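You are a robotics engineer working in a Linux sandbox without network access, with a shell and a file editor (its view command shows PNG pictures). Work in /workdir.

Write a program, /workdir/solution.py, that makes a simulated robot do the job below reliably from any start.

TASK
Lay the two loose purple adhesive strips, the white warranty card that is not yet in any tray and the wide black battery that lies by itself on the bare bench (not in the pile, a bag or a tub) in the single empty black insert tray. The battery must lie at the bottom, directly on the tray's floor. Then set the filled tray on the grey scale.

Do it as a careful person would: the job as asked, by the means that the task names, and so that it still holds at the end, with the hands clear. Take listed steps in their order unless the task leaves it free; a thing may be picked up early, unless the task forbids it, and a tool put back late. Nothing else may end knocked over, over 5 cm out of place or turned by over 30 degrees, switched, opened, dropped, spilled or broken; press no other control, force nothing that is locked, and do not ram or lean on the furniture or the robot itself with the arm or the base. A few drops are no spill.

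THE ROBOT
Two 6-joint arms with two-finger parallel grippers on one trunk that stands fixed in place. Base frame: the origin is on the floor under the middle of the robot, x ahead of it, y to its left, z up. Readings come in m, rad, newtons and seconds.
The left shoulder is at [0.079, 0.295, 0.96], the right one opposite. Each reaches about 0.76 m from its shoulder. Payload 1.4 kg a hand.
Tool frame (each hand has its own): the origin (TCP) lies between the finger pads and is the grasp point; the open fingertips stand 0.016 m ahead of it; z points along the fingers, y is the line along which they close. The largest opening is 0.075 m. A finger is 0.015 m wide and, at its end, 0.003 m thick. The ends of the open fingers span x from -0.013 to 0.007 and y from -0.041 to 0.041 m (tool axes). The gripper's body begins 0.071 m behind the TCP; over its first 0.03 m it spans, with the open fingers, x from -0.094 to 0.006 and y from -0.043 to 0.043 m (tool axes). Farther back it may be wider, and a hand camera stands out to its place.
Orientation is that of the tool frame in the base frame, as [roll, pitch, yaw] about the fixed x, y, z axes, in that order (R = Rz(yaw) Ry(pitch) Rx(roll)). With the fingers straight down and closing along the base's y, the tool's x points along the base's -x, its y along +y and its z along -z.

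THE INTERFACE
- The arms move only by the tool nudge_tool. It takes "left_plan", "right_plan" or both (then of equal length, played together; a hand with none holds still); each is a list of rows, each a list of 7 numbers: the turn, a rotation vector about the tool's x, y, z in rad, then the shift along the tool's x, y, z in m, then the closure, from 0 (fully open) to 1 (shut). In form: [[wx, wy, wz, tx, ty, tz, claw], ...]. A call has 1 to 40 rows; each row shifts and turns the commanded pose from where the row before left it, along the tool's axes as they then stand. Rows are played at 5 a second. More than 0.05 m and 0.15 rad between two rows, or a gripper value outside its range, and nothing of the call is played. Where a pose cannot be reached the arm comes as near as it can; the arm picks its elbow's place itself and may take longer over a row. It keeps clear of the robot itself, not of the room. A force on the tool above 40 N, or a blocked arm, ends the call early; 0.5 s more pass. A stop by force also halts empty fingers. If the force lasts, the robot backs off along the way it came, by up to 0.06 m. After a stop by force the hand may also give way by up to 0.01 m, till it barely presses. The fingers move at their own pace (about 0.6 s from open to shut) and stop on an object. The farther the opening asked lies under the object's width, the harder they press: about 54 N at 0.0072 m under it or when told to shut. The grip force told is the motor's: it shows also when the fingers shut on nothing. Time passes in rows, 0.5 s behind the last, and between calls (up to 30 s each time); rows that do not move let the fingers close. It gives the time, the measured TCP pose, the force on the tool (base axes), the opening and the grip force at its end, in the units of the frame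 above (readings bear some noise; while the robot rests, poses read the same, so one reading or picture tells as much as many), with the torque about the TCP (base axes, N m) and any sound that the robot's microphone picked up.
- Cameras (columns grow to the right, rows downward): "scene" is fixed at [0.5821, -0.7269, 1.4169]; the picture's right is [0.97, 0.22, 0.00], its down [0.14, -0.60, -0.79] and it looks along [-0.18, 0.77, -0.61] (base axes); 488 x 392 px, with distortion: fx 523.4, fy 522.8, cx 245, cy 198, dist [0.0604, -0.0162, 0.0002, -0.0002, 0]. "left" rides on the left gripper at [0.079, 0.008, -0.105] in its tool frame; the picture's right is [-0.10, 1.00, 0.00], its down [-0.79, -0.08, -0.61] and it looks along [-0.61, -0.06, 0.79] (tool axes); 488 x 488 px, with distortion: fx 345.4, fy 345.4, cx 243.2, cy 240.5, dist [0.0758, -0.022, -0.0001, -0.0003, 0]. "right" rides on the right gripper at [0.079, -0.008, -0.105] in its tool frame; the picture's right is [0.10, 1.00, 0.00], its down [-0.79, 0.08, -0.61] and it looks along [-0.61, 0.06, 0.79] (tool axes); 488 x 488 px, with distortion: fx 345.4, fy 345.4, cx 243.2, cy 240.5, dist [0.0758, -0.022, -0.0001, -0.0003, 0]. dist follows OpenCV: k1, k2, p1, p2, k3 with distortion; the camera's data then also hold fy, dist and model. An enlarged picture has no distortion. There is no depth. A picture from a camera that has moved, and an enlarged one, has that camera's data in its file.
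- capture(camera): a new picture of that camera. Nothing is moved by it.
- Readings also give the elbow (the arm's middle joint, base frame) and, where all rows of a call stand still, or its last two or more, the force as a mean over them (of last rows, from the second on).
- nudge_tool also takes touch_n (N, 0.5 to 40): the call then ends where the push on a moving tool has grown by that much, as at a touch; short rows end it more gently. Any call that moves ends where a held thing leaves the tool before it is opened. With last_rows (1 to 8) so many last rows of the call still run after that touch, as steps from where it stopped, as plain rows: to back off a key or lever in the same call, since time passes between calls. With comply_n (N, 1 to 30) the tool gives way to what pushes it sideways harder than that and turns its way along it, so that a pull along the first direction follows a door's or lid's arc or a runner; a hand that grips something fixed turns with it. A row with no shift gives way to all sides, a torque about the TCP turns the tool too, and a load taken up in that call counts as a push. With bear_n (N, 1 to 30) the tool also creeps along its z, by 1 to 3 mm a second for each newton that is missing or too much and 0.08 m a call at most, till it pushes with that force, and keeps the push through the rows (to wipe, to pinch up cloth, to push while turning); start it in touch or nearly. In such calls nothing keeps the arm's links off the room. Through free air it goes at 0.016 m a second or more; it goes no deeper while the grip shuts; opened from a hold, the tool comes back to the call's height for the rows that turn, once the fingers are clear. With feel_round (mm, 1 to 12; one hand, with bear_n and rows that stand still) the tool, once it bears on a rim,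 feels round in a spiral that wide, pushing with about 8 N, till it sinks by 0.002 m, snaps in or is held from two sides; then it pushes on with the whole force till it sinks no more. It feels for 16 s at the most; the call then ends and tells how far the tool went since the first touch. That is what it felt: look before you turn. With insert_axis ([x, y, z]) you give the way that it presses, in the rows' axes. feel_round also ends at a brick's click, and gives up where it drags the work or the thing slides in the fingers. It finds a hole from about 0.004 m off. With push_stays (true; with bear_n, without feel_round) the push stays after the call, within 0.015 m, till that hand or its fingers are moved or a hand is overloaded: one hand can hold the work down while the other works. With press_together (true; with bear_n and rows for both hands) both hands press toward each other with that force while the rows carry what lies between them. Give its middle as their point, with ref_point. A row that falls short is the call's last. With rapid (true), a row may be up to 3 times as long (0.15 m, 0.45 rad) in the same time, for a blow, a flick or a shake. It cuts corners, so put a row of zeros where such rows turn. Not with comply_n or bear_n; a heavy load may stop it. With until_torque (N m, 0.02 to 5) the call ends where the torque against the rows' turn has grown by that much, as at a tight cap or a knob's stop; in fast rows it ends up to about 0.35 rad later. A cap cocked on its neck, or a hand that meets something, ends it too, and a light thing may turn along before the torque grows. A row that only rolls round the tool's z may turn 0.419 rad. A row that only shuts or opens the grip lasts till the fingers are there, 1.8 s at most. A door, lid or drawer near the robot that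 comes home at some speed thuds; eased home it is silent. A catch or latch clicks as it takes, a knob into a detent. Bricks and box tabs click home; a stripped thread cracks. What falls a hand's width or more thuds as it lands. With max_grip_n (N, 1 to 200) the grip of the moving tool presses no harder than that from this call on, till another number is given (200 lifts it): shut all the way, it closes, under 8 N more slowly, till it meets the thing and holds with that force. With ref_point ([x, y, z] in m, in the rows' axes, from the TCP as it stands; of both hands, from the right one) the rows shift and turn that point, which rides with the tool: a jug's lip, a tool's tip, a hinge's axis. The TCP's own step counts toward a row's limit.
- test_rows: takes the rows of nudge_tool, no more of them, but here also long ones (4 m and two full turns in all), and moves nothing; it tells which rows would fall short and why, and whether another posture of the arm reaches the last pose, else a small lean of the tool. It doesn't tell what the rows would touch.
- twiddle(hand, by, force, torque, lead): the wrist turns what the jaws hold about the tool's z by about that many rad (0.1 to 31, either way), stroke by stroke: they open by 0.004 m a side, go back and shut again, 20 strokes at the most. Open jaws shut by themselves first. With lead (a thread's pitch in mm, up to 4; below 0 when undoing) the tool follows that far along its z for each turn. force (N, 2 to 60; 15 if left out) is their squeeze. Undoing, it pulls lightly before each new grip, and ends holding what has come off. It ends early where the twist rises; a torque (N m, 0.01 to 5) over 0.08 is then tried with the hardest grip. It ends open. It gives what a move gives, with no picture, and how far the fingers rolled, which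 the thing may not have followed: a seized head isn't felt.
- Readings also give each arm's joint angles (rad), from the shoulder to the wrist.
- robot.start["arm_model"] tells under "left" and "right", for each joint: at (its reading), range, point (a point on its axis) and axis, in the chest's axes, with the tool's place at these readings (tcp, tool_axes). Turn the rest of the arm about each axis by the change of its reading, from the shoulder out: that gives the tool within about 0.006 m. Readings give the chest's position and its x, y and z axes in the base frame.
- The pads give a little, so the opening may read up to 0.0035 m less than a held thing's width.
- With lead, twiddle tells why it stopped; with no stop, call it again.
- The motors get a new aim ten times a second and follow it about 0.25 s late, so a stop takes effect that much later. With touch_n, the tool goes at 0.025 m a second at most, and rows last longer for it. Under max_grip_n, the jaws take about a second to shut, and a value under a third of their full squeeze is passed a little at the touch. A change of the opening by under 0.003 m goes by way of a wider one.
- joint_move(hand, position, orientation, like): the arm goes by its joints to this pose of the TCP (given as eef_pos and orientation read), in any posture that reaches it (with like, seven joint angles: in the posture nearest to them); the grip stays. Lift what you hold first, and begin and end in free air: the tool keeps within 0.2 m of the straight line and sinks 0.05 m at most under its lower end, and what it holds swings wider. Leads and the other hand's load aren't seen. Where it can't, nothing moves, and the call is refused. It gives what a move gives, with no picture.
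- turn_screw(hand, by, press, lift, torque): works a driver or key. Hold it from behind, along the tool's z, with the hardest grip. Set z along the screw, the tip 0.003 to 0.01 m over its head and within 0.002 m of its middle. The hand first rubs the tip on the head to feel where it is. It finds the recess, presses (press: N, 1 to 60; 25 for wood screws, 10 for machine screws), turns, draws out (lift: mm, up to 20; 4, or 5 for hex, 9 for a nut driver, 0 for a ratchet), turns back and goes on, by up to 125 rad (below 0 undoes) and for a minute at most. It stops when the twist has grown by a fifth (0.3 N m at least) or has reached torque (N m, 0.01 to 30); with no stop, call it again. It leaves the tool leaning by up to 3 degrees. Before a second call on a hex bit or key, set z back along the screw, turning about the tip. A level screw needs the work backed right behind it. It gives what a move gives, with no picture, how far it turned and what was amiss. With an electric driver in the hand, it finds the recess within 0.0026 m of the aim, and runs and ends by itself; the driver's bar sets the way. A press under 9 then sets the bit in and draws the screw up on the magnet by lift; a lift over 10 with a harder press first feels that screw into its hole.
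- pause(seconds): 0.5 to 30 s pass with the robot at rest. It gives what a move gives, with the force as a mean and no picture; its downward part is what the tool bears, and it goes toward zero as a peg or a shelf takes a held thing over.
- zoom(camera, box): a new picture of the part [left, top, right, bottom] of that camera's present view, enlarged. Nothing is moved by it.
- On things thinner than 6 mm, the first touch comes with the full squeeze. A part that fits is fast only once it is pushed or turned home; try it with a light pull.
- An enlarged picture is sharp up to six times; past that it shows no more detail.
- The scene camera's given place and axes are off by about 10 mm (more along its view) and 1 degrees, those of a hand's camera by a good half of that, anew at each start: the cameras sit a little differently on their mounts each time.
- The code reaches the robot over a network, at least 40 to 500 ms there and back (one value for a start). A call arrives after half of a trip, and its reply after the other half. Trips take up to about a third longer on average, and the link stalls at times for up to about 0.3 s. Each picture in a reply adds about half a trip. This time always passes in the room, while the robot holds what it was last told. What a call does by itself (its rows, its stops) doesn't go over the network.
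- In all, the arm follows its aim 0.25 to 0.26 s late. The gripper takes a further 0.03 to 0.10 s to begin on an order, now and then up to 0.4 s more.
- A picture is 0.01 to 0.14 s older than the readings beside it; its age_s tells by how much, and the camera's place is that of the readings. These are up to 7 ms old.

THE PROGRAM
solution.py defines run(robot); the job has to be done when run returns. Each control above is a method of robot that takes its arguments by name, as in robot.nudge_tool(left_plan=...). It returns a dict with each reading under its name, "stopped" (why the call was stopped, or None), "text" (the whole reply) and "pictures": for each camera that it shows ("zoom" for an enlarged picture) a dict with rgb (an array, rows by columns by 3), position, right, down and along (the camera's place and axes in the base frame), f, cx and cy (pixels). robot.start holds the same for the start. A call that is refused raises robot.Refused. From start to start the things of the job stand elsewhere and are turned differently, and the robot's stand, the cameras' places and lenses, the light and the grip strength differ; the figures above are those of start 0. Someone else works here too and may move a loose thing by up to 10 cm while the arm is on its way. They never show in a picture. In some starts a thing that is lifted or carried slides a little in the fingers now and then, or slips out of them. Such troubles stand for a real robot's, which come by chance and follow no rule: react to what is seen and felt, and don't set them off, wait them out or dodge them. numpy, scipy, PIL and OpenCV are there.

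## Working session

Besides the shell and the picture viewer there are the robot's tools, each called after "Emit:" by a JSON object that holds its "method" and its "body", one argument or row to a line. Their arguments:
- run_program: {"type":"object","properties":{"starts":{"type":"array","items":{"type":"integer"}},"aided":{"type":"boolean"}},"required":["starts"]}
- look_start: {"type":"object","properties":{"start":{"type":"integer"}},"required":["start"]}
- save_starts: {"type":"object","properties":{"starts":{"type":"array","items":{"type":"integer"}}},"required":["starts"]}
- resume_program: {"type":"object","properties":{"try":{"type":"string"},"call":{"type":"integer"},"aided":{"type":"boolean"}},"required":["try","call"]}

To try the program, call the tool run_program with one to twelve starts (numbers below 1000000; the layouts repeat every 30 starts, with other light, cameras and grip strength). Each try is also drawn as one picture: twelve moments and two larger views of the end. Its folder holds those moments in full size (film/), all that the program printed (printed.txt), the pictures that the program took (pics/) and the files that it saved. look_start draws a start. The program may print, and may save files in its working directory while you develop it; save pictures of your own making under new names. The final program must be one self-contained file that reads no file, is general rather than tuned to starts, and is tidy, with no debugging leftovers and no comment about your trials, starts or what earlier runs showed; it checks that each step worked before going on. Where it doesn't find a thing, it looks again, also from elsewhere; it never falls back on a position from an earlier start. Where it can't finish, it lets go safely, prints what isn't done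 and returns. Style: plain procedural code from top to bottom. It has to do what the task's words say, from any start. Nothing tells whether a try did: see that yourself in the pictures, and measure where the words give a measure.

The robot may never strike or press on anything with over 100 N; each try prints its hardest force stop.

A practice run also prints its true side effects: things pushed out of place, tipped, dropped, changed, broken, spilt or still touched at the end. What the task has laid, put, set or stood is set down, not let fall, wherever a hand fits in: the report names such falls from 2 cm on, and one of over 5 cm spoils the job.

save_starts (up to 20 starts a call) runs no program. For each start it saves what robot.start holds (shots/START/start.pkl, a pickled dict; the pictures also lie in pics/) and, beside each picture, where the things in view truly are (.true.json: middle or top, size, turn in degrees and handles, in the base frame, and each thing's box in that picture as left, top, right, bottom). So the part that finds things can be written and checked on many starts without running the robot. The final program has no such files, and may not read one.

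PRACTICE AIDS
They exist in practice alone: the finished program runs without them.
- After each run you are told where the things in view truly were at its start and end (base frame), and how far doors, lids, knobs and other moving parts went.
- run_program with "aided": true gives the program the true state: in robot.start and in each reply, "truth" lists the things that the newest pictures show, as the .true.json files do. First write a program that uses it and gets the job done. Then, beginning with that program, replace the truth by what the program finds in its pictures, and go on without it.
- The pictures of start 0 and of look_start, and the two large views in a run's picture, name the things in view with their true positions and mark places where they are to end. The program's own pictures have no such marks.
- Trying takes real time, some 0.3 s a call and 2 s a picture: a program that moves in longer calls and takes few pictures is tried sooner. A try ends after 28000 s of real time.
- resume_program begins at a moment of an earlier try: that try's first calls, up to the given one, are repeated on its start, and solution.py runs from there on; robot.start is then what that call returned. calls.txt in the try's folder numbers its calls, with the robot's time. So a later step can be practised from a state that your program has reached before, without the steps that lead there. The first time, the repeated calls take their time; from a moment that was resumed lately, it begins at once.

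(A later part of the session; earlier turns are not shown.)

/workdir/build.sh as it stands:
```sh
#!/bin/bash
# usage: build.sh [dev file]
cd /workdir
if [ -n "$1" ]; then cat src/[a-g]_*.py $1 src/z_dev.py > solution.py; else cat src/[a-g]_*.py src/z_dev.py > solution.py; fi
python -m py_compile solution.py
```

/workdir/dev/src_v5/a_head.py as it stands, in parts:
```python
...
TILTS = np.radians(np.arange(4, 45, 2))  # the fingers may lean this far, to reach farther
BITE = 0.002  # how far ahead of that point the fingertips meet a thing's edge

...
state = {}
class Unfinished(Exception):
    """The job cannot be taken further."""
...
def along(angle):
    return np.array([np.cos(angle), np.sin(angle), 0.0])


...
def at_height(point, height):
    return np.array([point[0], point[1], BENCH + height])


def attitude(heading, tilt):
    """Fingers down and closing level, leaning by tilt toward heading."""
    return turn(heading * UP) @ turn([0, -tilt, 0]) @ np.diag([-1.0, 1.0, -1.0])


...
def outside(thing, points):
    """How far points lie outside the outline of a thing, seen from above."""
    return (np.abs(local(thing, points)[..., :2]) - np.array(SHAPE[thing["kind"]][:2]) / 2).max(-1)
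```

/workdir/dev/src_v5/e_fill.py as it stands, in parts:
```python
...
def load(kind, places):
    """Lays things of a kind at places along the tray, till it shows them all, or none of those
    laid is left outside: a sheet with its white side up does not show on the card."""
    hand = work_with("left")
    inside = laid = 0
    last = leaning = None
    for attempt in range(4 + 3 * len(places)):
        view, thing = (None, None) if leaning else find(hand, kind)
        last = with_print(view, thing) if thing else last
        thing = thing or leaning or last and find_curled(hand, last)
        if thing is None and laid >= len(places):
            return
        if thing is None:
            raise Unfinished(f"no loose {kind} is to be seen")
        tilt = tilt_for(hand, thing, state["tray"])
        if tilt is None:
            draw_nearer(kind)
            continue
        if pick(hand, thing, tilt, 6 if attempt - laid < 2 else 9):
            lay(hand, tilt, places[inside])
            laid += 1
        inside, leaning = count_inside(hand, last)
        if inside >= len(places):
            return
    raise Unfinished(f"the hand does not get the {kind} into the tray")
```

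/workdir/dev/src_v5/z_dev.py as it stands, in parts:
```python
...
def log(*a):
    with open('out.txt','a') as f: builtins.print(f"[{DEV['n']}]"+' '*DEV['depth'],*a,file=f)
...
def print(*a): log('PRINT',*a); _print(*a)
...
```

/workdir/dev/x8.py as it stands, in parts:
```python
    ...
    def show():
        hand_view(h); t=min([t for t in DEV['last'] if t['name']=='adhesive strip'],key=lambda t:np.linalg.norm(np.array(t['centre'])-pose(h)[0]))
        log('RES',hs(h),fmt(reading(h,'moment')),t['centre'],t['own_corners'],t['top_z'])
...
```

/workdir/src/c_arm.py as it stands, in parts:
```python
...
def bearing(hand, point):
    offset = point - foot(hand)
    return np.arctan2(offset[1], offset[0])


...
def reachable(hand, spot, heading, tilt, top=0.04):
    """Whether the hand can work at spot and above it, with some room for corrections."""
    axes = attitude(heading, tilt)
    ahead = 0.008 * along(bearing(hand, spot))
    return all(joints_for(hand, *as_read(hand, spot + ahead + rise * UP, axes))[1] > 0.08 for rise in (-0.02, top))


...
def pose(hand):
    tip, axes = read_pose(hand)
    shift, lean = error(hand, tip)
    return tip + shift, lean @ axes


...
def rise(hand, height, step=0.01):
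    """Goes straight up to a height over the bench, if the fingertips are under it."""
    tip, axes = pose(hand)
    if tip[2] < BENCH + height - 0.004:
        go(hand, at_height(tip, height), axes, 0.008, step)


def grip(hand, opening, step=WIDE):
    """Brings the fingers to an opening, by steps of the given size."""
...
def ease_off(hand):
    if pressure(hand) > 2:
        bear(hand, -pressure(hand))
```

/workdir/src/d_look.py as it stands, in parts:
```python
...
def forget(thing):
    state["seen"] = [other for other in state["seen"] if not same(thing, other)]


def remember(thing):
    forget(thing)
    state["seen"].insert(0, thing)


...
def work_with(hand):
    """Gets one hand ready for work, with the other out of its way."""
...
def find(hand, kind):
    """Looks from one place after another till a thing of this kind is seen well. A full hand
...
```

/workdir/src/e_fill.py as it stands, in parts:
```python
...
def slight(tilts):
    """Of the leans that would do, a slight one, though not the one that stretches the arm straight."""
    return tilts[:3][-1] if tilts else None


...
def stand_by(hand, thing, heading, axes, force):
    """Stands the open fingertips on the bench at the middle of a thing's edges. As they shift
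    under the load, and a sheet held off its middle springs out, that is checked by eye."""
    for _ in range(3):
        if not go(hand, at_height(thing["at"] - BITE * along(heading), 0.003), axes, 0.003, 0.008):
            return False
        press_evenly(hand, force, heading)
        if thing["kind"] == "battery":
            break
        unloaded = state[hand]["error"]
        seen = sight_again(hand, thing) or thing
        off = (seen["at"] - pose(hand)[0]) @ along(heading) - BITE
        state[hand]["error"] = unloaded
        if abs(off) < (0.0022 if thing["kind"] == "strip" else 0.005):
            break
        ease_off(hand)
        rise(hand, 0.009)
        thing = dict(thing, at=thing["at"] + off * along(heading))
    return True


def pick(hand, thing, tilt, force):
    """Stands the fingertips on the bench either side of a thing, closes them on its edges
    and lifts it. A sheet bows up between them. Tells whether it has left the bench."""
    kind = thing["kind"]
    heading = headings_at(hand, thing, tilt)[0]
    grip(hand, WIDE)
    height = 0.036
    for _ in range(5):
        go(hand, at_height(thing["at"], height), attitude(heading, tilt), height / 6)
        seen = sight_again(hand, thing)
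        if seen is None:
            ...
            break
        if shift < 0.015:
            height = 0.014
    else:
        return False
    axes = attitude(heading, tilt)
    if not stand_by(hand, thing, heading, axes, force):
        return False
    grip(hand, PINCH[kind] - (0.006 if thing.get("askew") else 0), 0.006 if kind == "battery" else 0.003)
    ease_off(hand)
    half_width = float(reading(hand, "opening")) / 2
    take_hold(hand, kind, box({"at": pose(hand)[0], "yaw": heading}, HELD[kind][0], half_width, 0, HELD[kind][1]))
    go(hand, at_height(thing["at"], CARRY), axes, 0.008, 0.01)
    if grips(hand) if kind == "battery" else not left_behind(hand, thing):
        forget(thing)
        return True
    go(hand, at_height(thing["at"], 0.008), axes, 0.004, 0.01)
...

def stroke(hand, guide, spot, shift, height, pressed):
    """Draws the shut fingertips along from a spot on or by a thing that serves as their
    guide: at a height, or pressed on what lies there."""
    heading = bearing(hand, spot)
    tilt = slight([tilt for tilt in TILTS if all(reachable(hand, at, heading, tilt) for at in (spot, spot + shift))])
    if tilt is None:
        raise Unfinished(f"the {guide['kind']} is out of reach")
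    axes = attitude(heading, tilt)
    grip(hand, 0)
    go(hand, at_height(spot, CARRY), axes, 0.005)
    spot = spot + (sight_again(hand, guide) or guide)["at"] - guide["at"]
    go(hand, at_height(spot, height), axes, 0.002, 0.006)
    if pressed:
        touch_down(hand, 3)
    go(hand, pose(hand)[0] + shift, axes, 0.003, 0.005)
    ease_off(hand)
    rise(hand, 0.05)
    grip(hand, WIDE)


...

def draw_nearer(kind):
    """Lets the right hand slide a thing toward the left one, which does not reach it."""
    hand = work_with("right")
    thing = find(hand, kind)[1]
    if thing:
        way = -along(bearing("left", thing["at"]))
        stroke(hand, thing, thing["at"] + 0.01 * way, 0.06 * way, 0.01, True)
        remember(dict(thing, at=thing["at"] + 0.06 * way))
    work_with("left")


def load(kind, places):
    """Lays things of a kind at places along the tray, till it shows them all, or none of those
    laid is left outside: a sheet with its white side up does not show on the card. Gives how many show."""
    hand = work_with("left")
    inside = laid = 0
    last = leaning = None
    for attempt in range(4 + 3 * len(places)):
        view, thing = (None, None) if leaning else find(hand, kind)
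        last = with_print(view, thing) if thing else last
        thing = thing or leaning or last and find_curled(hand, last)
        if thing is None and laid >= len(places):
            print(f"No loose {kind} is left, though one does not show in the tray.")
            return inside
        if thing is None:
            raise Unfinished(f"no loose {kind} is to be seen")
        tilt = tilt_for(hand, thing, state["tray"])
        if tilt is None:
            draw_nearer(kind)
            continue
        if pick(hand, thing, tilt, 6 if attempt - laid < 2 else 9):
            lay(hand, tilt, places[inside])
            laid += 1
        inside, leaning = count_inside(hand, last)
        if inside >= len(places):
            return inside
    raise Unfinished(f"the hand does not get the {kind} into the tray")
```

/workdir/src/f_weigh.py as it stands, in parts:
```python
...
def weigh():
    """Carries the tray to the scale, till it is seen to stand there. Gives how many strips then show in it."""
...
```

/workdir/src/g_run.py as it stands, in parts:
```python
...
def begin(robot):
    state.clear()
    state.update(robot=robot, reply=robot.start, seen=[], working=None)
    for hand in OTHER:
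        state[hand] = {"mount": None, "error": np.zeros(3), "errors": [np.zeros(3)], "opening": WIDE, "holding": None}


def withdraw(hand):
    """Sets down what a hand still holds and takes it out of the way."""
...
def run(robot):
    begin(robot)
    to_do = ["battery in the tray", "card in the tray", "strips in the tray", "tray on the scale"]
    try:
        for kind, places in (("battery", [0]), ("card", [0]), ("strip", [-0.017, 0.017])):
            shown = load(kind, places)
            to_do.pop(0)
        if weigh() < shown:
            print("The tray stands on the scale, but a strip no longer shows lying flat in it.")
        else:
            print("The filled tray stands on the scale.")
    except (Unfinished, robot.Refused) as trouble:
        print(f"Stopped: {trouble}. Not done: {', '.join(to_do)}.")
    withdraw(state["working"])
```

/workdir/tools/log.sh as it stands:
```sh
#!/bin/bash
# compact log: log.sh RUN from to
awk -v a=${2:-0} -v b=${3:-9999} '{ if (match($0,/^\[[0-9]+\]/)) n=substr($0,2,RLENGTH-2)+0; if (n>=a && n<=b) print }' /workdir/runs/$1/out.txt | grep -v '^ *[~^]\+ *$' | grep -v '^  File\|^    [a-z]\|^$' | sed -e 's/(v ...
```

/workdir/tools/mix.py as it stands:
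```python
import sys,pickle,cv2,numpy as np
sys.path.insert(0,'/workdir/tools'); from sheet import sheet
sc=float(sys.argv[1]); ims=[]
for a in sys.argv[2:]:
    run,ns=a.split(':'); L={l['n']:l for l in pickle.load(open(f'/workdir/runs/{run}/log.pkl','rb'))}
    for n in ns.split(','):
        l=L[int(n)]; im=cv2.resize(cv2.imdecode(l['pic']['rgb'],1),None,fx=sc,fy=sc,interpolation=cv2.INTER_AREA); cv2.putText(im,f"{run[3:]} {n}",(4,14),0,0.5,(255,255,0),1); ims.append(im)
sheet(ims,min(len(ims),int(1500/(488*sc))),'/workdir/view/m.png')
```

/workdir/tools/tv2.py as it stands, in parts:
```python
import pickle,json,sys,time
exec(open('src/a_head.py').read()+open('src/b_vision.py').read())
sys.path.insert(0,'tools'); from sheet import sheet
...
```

View /workdir/view/m.png

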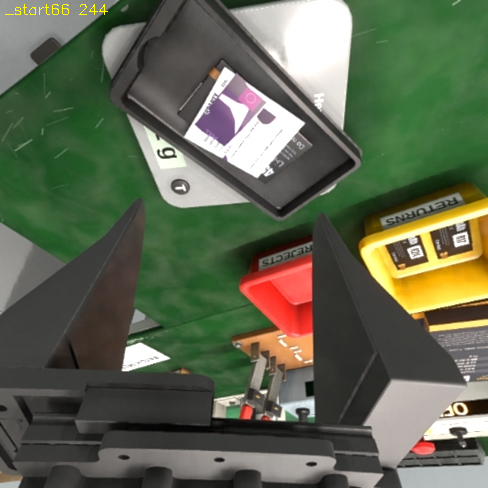

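```bash
cd /workdir && mkdir -p dev/src_v6 && cp src/*.py dev/src_v6/ && python - <<'E'
import re
def sub(f,a,b):
    s=open(f).read(); assert s.count(a)==1,(f,a,s.count(a)); open(f,'w').write(s.replace(a,b))
sub('src/a_head.py',"BITE = 0.002 ","BITE = 0.003 ")
f='src/e_fill.py'
sub(f,'''        off = (seen["at"] - pose(hand)[0]) @ along(heading) - BITE
        state[hand]["error"] = unloaded
        if abs(off) < (0.0022 if thing["kind"] == "strip" else 0.005):
            break
        ease_off(hand)
        rise(hand, 0.009)
        thing = dict(thing, at=thing["at"] + off * along(heading))
''','''        off = seen["at"] - at_height(pose(hand)[0], 0) - BITE * along(heading)
        state[hand]["error"] = unloaded
        if np.linalg.norm(off) < (0.0035 if thing["kind"] == "strip" else 0.005):
            break
        ease_off(hand)
        rise(hand, 0.009)
        thing = dict(thing, at=thing["at"] + 0.7 * off)
''')
sub(f,'''    and lifts it. A sheet bows up between them. Tells whether it has left the bench."""''',
'''    and lifts it. A sheet bows up between them; met too fast, it would skid away. Tells whether
    the thing has left the bench."""''')
sub(f,'0.006 if kind == "battery" else 0.003)','0.006 if kind == "battery" else 0.001)')
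sub(f,'''def stroke(hand, guide, spot, shift, height, pressed):
    """Draws the shut fingertips along from a spot on or by a thing that serves as their
    guide: at a height, or pressed on what lies there."""
    heading = bearing(hand, spot)
    tilt = slight([tilt for tilt in TILTS if all(reachable(hand, at, heading, tilt) for at in (spot, spot + shift))])
    if tilt is None:
        raise Unfinished(f"the {guide['kind']} is out of reach")
    axes = attitude(heading, tilt)
    grip(hand, 0)
''','''def stroke_attitude(hand, spot, shift):
    heading = bearing(hand, spot)
    tilt = slight([tilt for tilt in TILTS if all(reachable(hand, at, heading, tilt) for at in (spot, spot + shift))])
    return None if tilt is None else attitude(heading, tilt)


def stroke(hand, guide, spot, shift, height, pressed):
    """Draws the shut fingertips along from a spot on or by a thing that serves as their
    guide: at a height, or pressed on what lies there."""
    axes = stroke_attitude(hand, spot, shift)
    if axes is None:
        raise Unfinished(f"the {guide['kind']} is out of reach")
    grip(hand, 0)
''')
sub(f,'''def draw_nearer(kind):
    """Lets the right hand slide a thing toward the left one, which does not reach it."""
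    hand = work_with("right")
    thing = find(hand, kind)[1]
    if thing:
        way = -along(bearing("left", thing["at"]))
        stroke(hand, thing, thing["at"] + 0.01 * way, 0.06 * way, 0.01, True)
        remember(dict(thing, at=thing["at"] + 0.06 * way))
    work_with("left")
''','''def draw_nearer(thing):
    """Slides a thing past the tray toward the left arm, which cannot take it where it lies."""
    ways = [-along(bearing("left", thing["at"]) + swerve) for swerve in (0, 0.4, -0.4, 0.8, -0.8)]
    way = max(ways, key=lambda way: min(outside(state["tray"], thing["at"] + 0.06 * way), 0.05))
    hand = "left"
    if stroke_attitude(hand, thing["at"] + 0.008 * way, 0.06 * way) is None:
        hand = work_with("right")
        thing = find(hand, thing["kind"])[1] or thing
    stroke(hand, thing, thing["at"] + 0.008 * way, 0.06 * way, 0.01, True)
    forget(thing)
    remember(dict(thing, at=thing["at"] + 0.06 * way))
    work_with("left")
''')
sub(f,"            draw_nearer(kind)\n","            draw_nearer(thing)\n")
sub(f,'''    laid is left outside: a sheet with its white side up does not show on the card. Gives how many show."""''',
'''    laid is left outside: a sheet with its white side up does not show on the card."""''')
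sub(f,'''does not show in the tray.")
            return inside
''','''does not show in the tray.")
            return
''')
sub(f,'''        if inside >= len(places):
            return inside
''','''        if inside >= len(places):
            return
''')
f='src/g_run.py'
sub(f,"            shown = load(kind, places)\n","            load(kind, places)\n")
sub(f,'''        if weigh() < shown:
            print("The tray stands on the scale, but a strip no longer shows lying flat in it.")''',
'''        if weigh() < 2:
            print("The tray stands on the scale, but the camera cannot confirm both strips in it.")''')
E
grep -n "def grip(" -A10 src/c_arm.py
```

```text
143:def grip(hand, opening, step=WIDE):
144-    """Brings the fingers to an opening, by steps of the given size."""
145-    state[hand]["opening"] = opening
146-    for _ in range(3):
147-        now = float(reading(hand, "opening"))
148-        widths = np.linspace(now, opening, int(abs(opening - now) / step) + 2)[1:]
149-        if not send(hand, [[0] * 6 + [claw(width)] for width in (*widths, opening)]):
150-            break
151-
152-
153-def yielding(hand, force):
```

```bash
cd /workdir && tools/log.sh 056_start57 160 215 230; cat dev/x18.py
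```

```text
[164] < left_behind False tip=[.643,.073,.039] Fz=-1.2 w=.0454 g=0
[164] < pick = True 
 TRUTH batt[.429,.077,.764] y-42 t0 stri[.616,.103,.783] stri[.639,.082,.806] card[.429,.078,.766] tray[.431,.078,.767] y-45 t0
[164] > lay (left .733 -.017)
[167] < look (<tray .432,.073 y136 s1.06 m1.00 v0.3>)) lean=[0.6 1.1] sag=-5.0 h=37
[170] < look (<tray .430,.071 y136 s1.06 m1.00 v0.3>)) lean=[0.6 1. ] sag=-4.6 h=34
[179] < lay = None 
 TRUTH batt[.429,.077,.764] y-42 t0 stri[.577,0.13,0.76] stri[.419,.088,.767] card[.431,.079,.766] tray[.431,.078,.767] y-45 t0
[179] > find (left tray)
[182] < look (<tray .432,.071 y137 s1.05 m0.90 v0.7> <strip .576,.127 y143 s0.93 m1.00 v0.6>)) lean=[0. 0.9] sag=2.7 h=164
[182] < find = <tray .432,.071 y137 s1.05 m0.90 v0.7>) 
[182] < count_inside (1 None) 
[182] > find (left strip)
[184] < look (<strip .582,.132 y143 s1.07 m1.00 v1.0> <tray .436,.081 y135 s1.00 m0.85 v0.4>)) lean=[ 2. -0.2] sag=-5.9 h=145
[184] < find = <strip .582,.132 y143 s1.07 m1.00 v1.0>) 
[184] < tilt_for None 
[190] < learn_mount None ([.071,-.002,-.107] R)
[190] > find (right tray)
[192] < look (<tray .441,.072 y136 s1.02 m0.95 v1.0> <strip .591,.131 y143 s0.96 m1.00 v0.8>)) lean=[-0.3 -5.6] sag=0.9 h=148
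[192] < find = <tray .441,.072 y136 s1.02 m0.95 v1.0>) 
[192] > find (right strip)
[194] < look (<tray .439,.071 y136 s1.05 m0.97 v1.0> <strip .590,.130 y143 s0.99 m1.00 v1.0>)) lean=[-0.4 -5.4] sag=3.8 h=149
[194] < find = <strip .590,.130 y143 s0.99 m1.00 v1.0>) 
[194] > stroke (right <strip .590,.130 y143 s0.99 m1.00 v1.0> [.580,.133,.760] [-.057,.018,-.000] .010 True)
[194] PRINT Stopped: the strip is out of reach. Not done: strips in the tray,tray on the scale.
[195] END cpu 43 batt[.429,.077,.764] y-42 t0 stri[.577,0.13,0.76] stri[.419,.088,.767] card[.431,.079,.766] tray[.431,.078,.767] y-45 t0 stri[.476,.682,.803] tray[.519,.651,.807] y-49 t0 tray[.519,.649,.794] y-50 t0 card[.521,0.6

def run(robot):
    begin(robot)
    hand=work_with('left')
    count_inside(hand,{'kind':'strip'})
    weigh()
    withdraw('right')
```

```bash
cd /workdir && cat > dev/x26.py <<'E'
RUN,N='056_start57',182
def run(robot):
    import pickle
    begin(robot)
    L=pickle.load(open(f'/workdir/runs/{RUN}/log.pkl','rb')); l=[x for x in L if x['n']==N][0]
    hand='left'
    state[hand]=dict(l['hand']); state['seen']=list(l['seen']); state['working']=hand; state['tray']=l['tray']
    load('strip',[0.017,0.017])
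    print(weigh())
    withdraw('right')
E
./build.sh dev/x26.py
```

```text
(no output)
```

Emit:
{"method": "resume_program", "body": {
  "try": "056_start57",
  "call": 182,
  "aided": true
}}

```text
start 57: the program ran to its end; ended at 388 s after 66 calls; force stops 0; side effects: none; picture: runs/062_start57/film.png
truly, at the start (base frame, m): wide battery middle [0.552, -0.057, 0.762], turned -45.0 degrees; insert top [0.43, 0.079, 0.762], turned -45.0 degrees; adhesive strip middle [0.605, 0.11, 0.76], its own corners [[0.573, 0.104, 0.76], [0.592, 0.08, 0.76], [0.636, 0.116, 0.76], [0.617, 0.139, 0.76]], 100% lying open; adhesive strip middle [0.64, 0.081, 0.76], its own corners [[0.61, 0.07, 0.76], [0.633, 0.05, 0.76], [0.67, 0.093, 0.76], [0.647, 0.112, 0.76]], 100% lying open; warranty card middle [0.559, 0.163, 0.76], its own corners [[0.511, 0.156, 0.76], [0.56, 0.114, 0.76], [0.606, 0.17, 0.76], [0.557, 0.211, 0.76]], 100% lying open; insert tray middle [0.431, 0.078, 0.767], turned -45.0 degrees; check scale middle [0.719, -0.276, 0.769], turned -150.0 degrees; check scale tare button middle [0.643, -0.249, 0.779], slid to -0.0 (shut 0.0, open 0.002); phone battery middle [0.716, 0.027, 0.765], turned 45.0 degrees; returns tub middle [0.732, 0.011, 0.785], turned -45.0 degrees; phone battery middle [0.637, 0.37, 0.821], turned -173.0 degrees; phone battery middle [0.748, -0.006, 0.765], turned 46.0 degrees; phone battery middle [0.639, 0.37, 0.816], turned -170.0 degrees; phone battery middle [0.638, 0.366, 0.807], turned -165.0 degrees; phone battery middle [0.639, 0.369, 0.812], turned -169.0 degrees
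truly, at the end (base frame, m): wide battery middle [0.429, 0.077, 0.764], turned -42.0 degrees; insert top [0.43, 0.08, 0.762], turned -45.0 degrees; adhesive strip middle [0.444, 0.061, 0.767], its own corners [[0.454, 0.091, 0.767], [0.475, 0.069, 0.767], [0.434, 0.031, 0.767], [0.413, 0.053, 0.767]], 100% lying open; adhesive strip middle [0.419, 0.088, 0.767], its own corners [[0.389, 0.078, 0.767], [0.41, 0.057, 0.767], [0.449, 0.097, 0.767], [0.428, 0.118, 0.767]], 100% lying open; warranty card middle [0.431, 0.079, 0.766], its own corners [[0.425, 0.126, 0.766], [0.383, 0.078, 0.766], [0.437, 0.031, 0.766], [0.479, 0.079, 0.766]], 100% lying open; insert tray middle [0.431, 0.078, 0.767], turned -45.0 degrees; check scale middle [0.719, -0.276, 0.769], turned -150.0 degrees; phone battery middle [0.637, 0.37, 0.821], turned -173.0 degrees; phone battery middle [0.639, 0.37, 0.816], turned -170.0 degrees; phone battery middle [0.638, 0.366, 0.807], turned -165.0 degrees; phone battery middle [0.639, 0.369, 0.812], turned -169.0 degrees; phone battery middle [0.642, 0.367, 0.803], turned -164.0 degrees; phone battery middle [0.641, 0.363, 0.794], turned -156.0 degrees; phone battery middle [0.642, 0.367, 0.798], turned -163.0 degrees; phone battery middle [0.642, 0.361, 0.789], turned -157.0 degrees; phone battery middle [0.642, 0.359, 0.785], turned -157.0 degrees
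truly, parts that move: check scale tare button slides from 0 (shut) to 2 (open) mm: -0 at the start, -0 to -0 on the way, -0 at the end
EXC
```

```bash
cd /workdir && tools/log.sh 062_start57 0 100 200 | grep -v "< look"
```

```text
[0] > load (strip (.017 .017))
[0] > find (left strip)
[2] < find = <strip .580,.130 y143 s0.99 m1.00 v1.0>) 
[2] < tilt_for .768 
[2] > pick (left <strip .580,.130 y143 s0.99 m1.00 v1.0> .768 6)
[16] < press_evenly None tip=[.576,.123,-.002] Fz=6.4 w=.0751 g=0
[17] < stand_by True 
[22] < left_behind False tip=[.582,.126,.038] Fz=-1.4 w=.0444 g=0
[22] < pick = True 
 TRUTH batt[.429,.077,.764] y-42 t0 stri[.582,.133,.809] stri[.419,.088,.767] card[.431,.079,.766] tray[.431,.078,.767] y-45 t0
[22] > lay (left .768 .017)
[33] < lay = None 
 TRUTH batt[.429,.077,.764] y-42 t0 stri[.444,.061,.767] stri[.419,.088,.767] card[.431,.079,.766] tray[.431,.078,.767] y-45 t0
[33] > find (left tray)
[36] < find = <tray .434,.072 y137 s1.05 m0.90 v0.7>) 
[36] < count_inside (1 None) 
[36] > find (left strip)
[59] < find = (None None) 
[61] < by_print ([.580,.130,.760] .100) = None 
[63] < by_print ([.522,.107,.760] .100) = None 
[65] < by_print ([.639,.154,.760] .100) = None 
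[65] < find_curled None 
[65] Traceback (most recent call last):
<run_path>.Unfinished: no loose strip is to be seen
[65] END cpu 25 batt[.429,.077,.764] y-42 t0 stri[.444,.061,.767] stri[.419,.088,.767] card[.431,.079,.766] tray[.431,.078,.767] y-45 t0
```

```bash
cd /workdir && python tools/mix.py 1 062_start57:36
```

```text
(no output)
```

View /workdir/view/m.png

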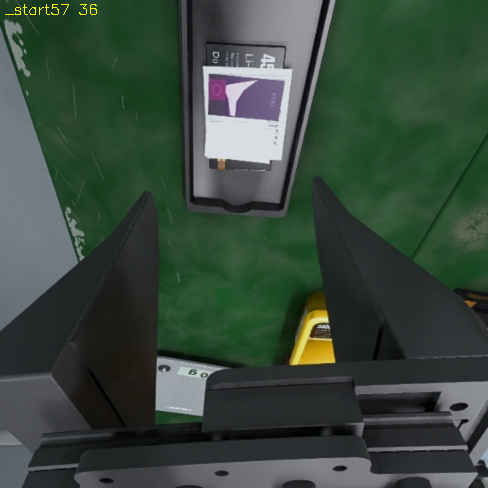

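```bash
cd /workdir && cat > dev/x26.py <<'E'
RUN,N='056_start57',182
_tilt_for=tilt_for; ONCE=[1]
def tilt_for(*a):
    if ONCE: return ONCE.pop() and None
    return _tilt_for(*a)
def run(robot):
    import pickle
    begin(robot)
    L=pickle.load(open(f'/workdir/runs/{RUN}/log.pkl','rb')); l=[x for x in L if x['n']==N][0]
    hand='left'
    state[hand]=dict(l['hand']); state['seen']=list(l['seen']); state['working']=hand; state['tray']=l['tray']
    load('strip',[0.017])
E
./build.sh dev/x26.py
```

```text
(no output)
```

Emit:
{"method": "resume_program", "body": {
  "try": "056_start57",
  "call": 182,
  "aided": true
}}

```text
start 57: the program ran to its end; ended at 374 s after 59 calls; force stops 0; side effects: none; picture: runs/063_start57/film.png
truly, at the start (base frame, m): wide battery middle [0.552, -0.057, 0.762], turned -45.0 degrees; insert top [0.43, 0.079, 0.762], turned -45.0 degrees; adhesive strip middle [0.605, 0.11, 0.76], its own corners [[0.573, 0.104, 0.76], [0.592, 0.08, 0.76], [0.636, 0.116, 0.76], [0.617, 0.139, 0.76]], 100% lying open; adhesive strip middle [0.64, 0.081, 0.76], its own corners [[0.61, 0.07, 0.76], [0.633, 0.05, 0.76], [0.67, 0.093, 0.76], [0.647, 0.112, 0.76]], 100% lying open; warranty card middle [0.559, 0.163, 0.76], its own corners [[0.511, 0.156, 0.76], [0.56, 0.114, 0.76], [0.606, 0.17, 0.76], [0.557, 0.211, 0.76]], 100% lying open; insert tray middle [0.431, 0.078, 0.767], turned -45.0 degrees; check scale middle [0.719, -0.276, 0.769], turned -150.0 degrees; check scale tare button middle [0.643, -0.249, 0.779], slid to -0.0 (shut 0.0, open 0.002); phone battery middle [0.716, 0.027, 0.765], turned 45.0 degrees; returns tub middle [0.732, 0.011, 0.785], turned -45.0 degrees; phone battery middle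 [0.637, 0.37, 0.821], turned -173.0 degrees; phone battery middle [0.748, -0.006, 0.765], turned 46.0 degrees; phone battery middle [0.639, 0.37, 0.816], turned -170.0 degrees; phone battery middle [0.638, 0.366, 0.807], turned -165.0 degrees; phone battery middle [0.639, 0.369, 0.812], turned -169.0 degrees
truly, at the end (base frame, m): wide battery middle [0.428, 0.077, 0.764], turned -42.0 degrees; insert top [0.43, 0.08, 0.762], turned -45.0 degrees; adhesive strip middle [0.441, 0.07, 0.767], its own corners [[0.453, 0.099, 0.767], [0.472, 0.076, 0.767], [0.43, 0.04, 0.767], [0.41, 0.063, 0.767]], 100% lying open; adhesive strip middle [0.42, 0.091, 0.767], its own corners [[0.39, 0.081, 0.767], [0.412, 0.06, 0.767], [0.45, 0.101, 0.767], [0.428, 0.122, 0.767]], 100% lying open; warranty card middle [0.433, 0.082, 0.766], its own corners [[0.424, 0.129, 0.766], [0.385, 0.079, 0.766], [0.441, 0.035, 0.766], [0.481, 0.085, 0.766]], 100% lying open; insert tray middle [0.431, 0.078, 0.767], turned -45.0 degrees; check scale middle [0.719, -0.276, 0.769], turned -150.0 degrees; phone battery middle [0.716, 0.027, 0.765], turned 45.0 degrees; returns tub middle [0.732, 0.011, 0.785], turned -45.0 degrees; phone battery middle [0.637, 0.37, 0.821], turned -173.0 degrees; phone battery middle [0.638, 0.366, 0.807], turned -165.0 degrees; phone battery middle [0.639, 0.37, 0.816], turned -170.0 degrees; phone battery middle [0.639, 0.369, 0.812], turned -169.0 degrees; phone battery middle [0.641, 0.363, 0.794], turned -156.0 degrees; phone battery middle [0.642, 0.367, 0.803], turned -164.0 degrees; phone battery middle [0.642, 0.361, 0.789], turned -157.0 degrees
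truly, parts that move: check scale tare button slides from 0 (shut) to 2 (open) mm: -0 at the start, -0 to -0 on the way, -0 at the end
```

```bash
cd /workdir && tools/log.sh 063_start57 0 100 200 | grep -v "< look"
```

```text
[0] > load (strip (.017))
[0] > find (left strip)
[2] < find = <strip .581,.130 y143 s0.98 m1.00 v1.0>) 
[2] < tilt_for None 
[2] > stroke (left <strip .581,.130 y143 s0.98 m1.00 v1.0> [.573,.133,.760] [-.057,.019,-.000] .010 True)
[10] < touch_down None tip=[.569,.131,.001] Fz=4.0 w=.0001 g=40
[16] < stroke = None 
 TRUTH batt[.429,.077,.764] y-42 t0 stri[.498,.158,0.76] stri[.419,.088,.767] card[.431,.079,.766] tray[.431,.078,.767] y-45 t0
[16] > find (left strip)
[18] < find = <strip .503,.154 y155 s1.01 m1.00 v1.0>) 
[18] < tilt_for .140 
[18] > pick (left <strip .503,.154 y155 s1.01 m1.00 v1.0> .140 6)
[37] < press_evenly None tip=[.500,.159,.000] Fz=6.2 w=.0749 g=0
[38] < stand_by True 
[43] < left_behind False tip=[.502,.160,.035] Fz=-1.9 w=.0442 g=0
[43] < pick = True 
 TRUTH batt[.429,.077,.764] y-42 t0 stri[.498,.159,.805] stri[.419,.088,.767] card[.431,.079,.766] tray[.431,.078,.767] y-45 t0
[43] > lay (left .140 .017)
[55] < lay = None 
 TRUTH batt[.428,.077,.764] y-42 t0 stri[.441,0.07,.767] stri[0.42,.091,.767] card[.433,.082,.766] tray[.431,.078,.767] y-45 t0
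[55] > find (left tray)
[58] < find = <tray .435,.073 y137 s1.04 m0.90 v0.7>) 
[58] < count_inside (1 None) 
[58] < load = None 
 TRUTH batt[.428,.077,.764] y-42 t0 stri[.441,0.07,.767] stri[0.42,.091,.767] card[.433,.082,.766] tray[.431,.078,.767] y-45 t0
[58] END cpu 7 batt[.428,.077,.764] y-42 t0 stri[.441,0.07,.767] stri[0.42,.091,.767] card[.433,.082,.766] tray[.431,.078,.767] y-45 t0
```

```bash
cd /workdir && ./build.sh
```

```text
(no output)
```

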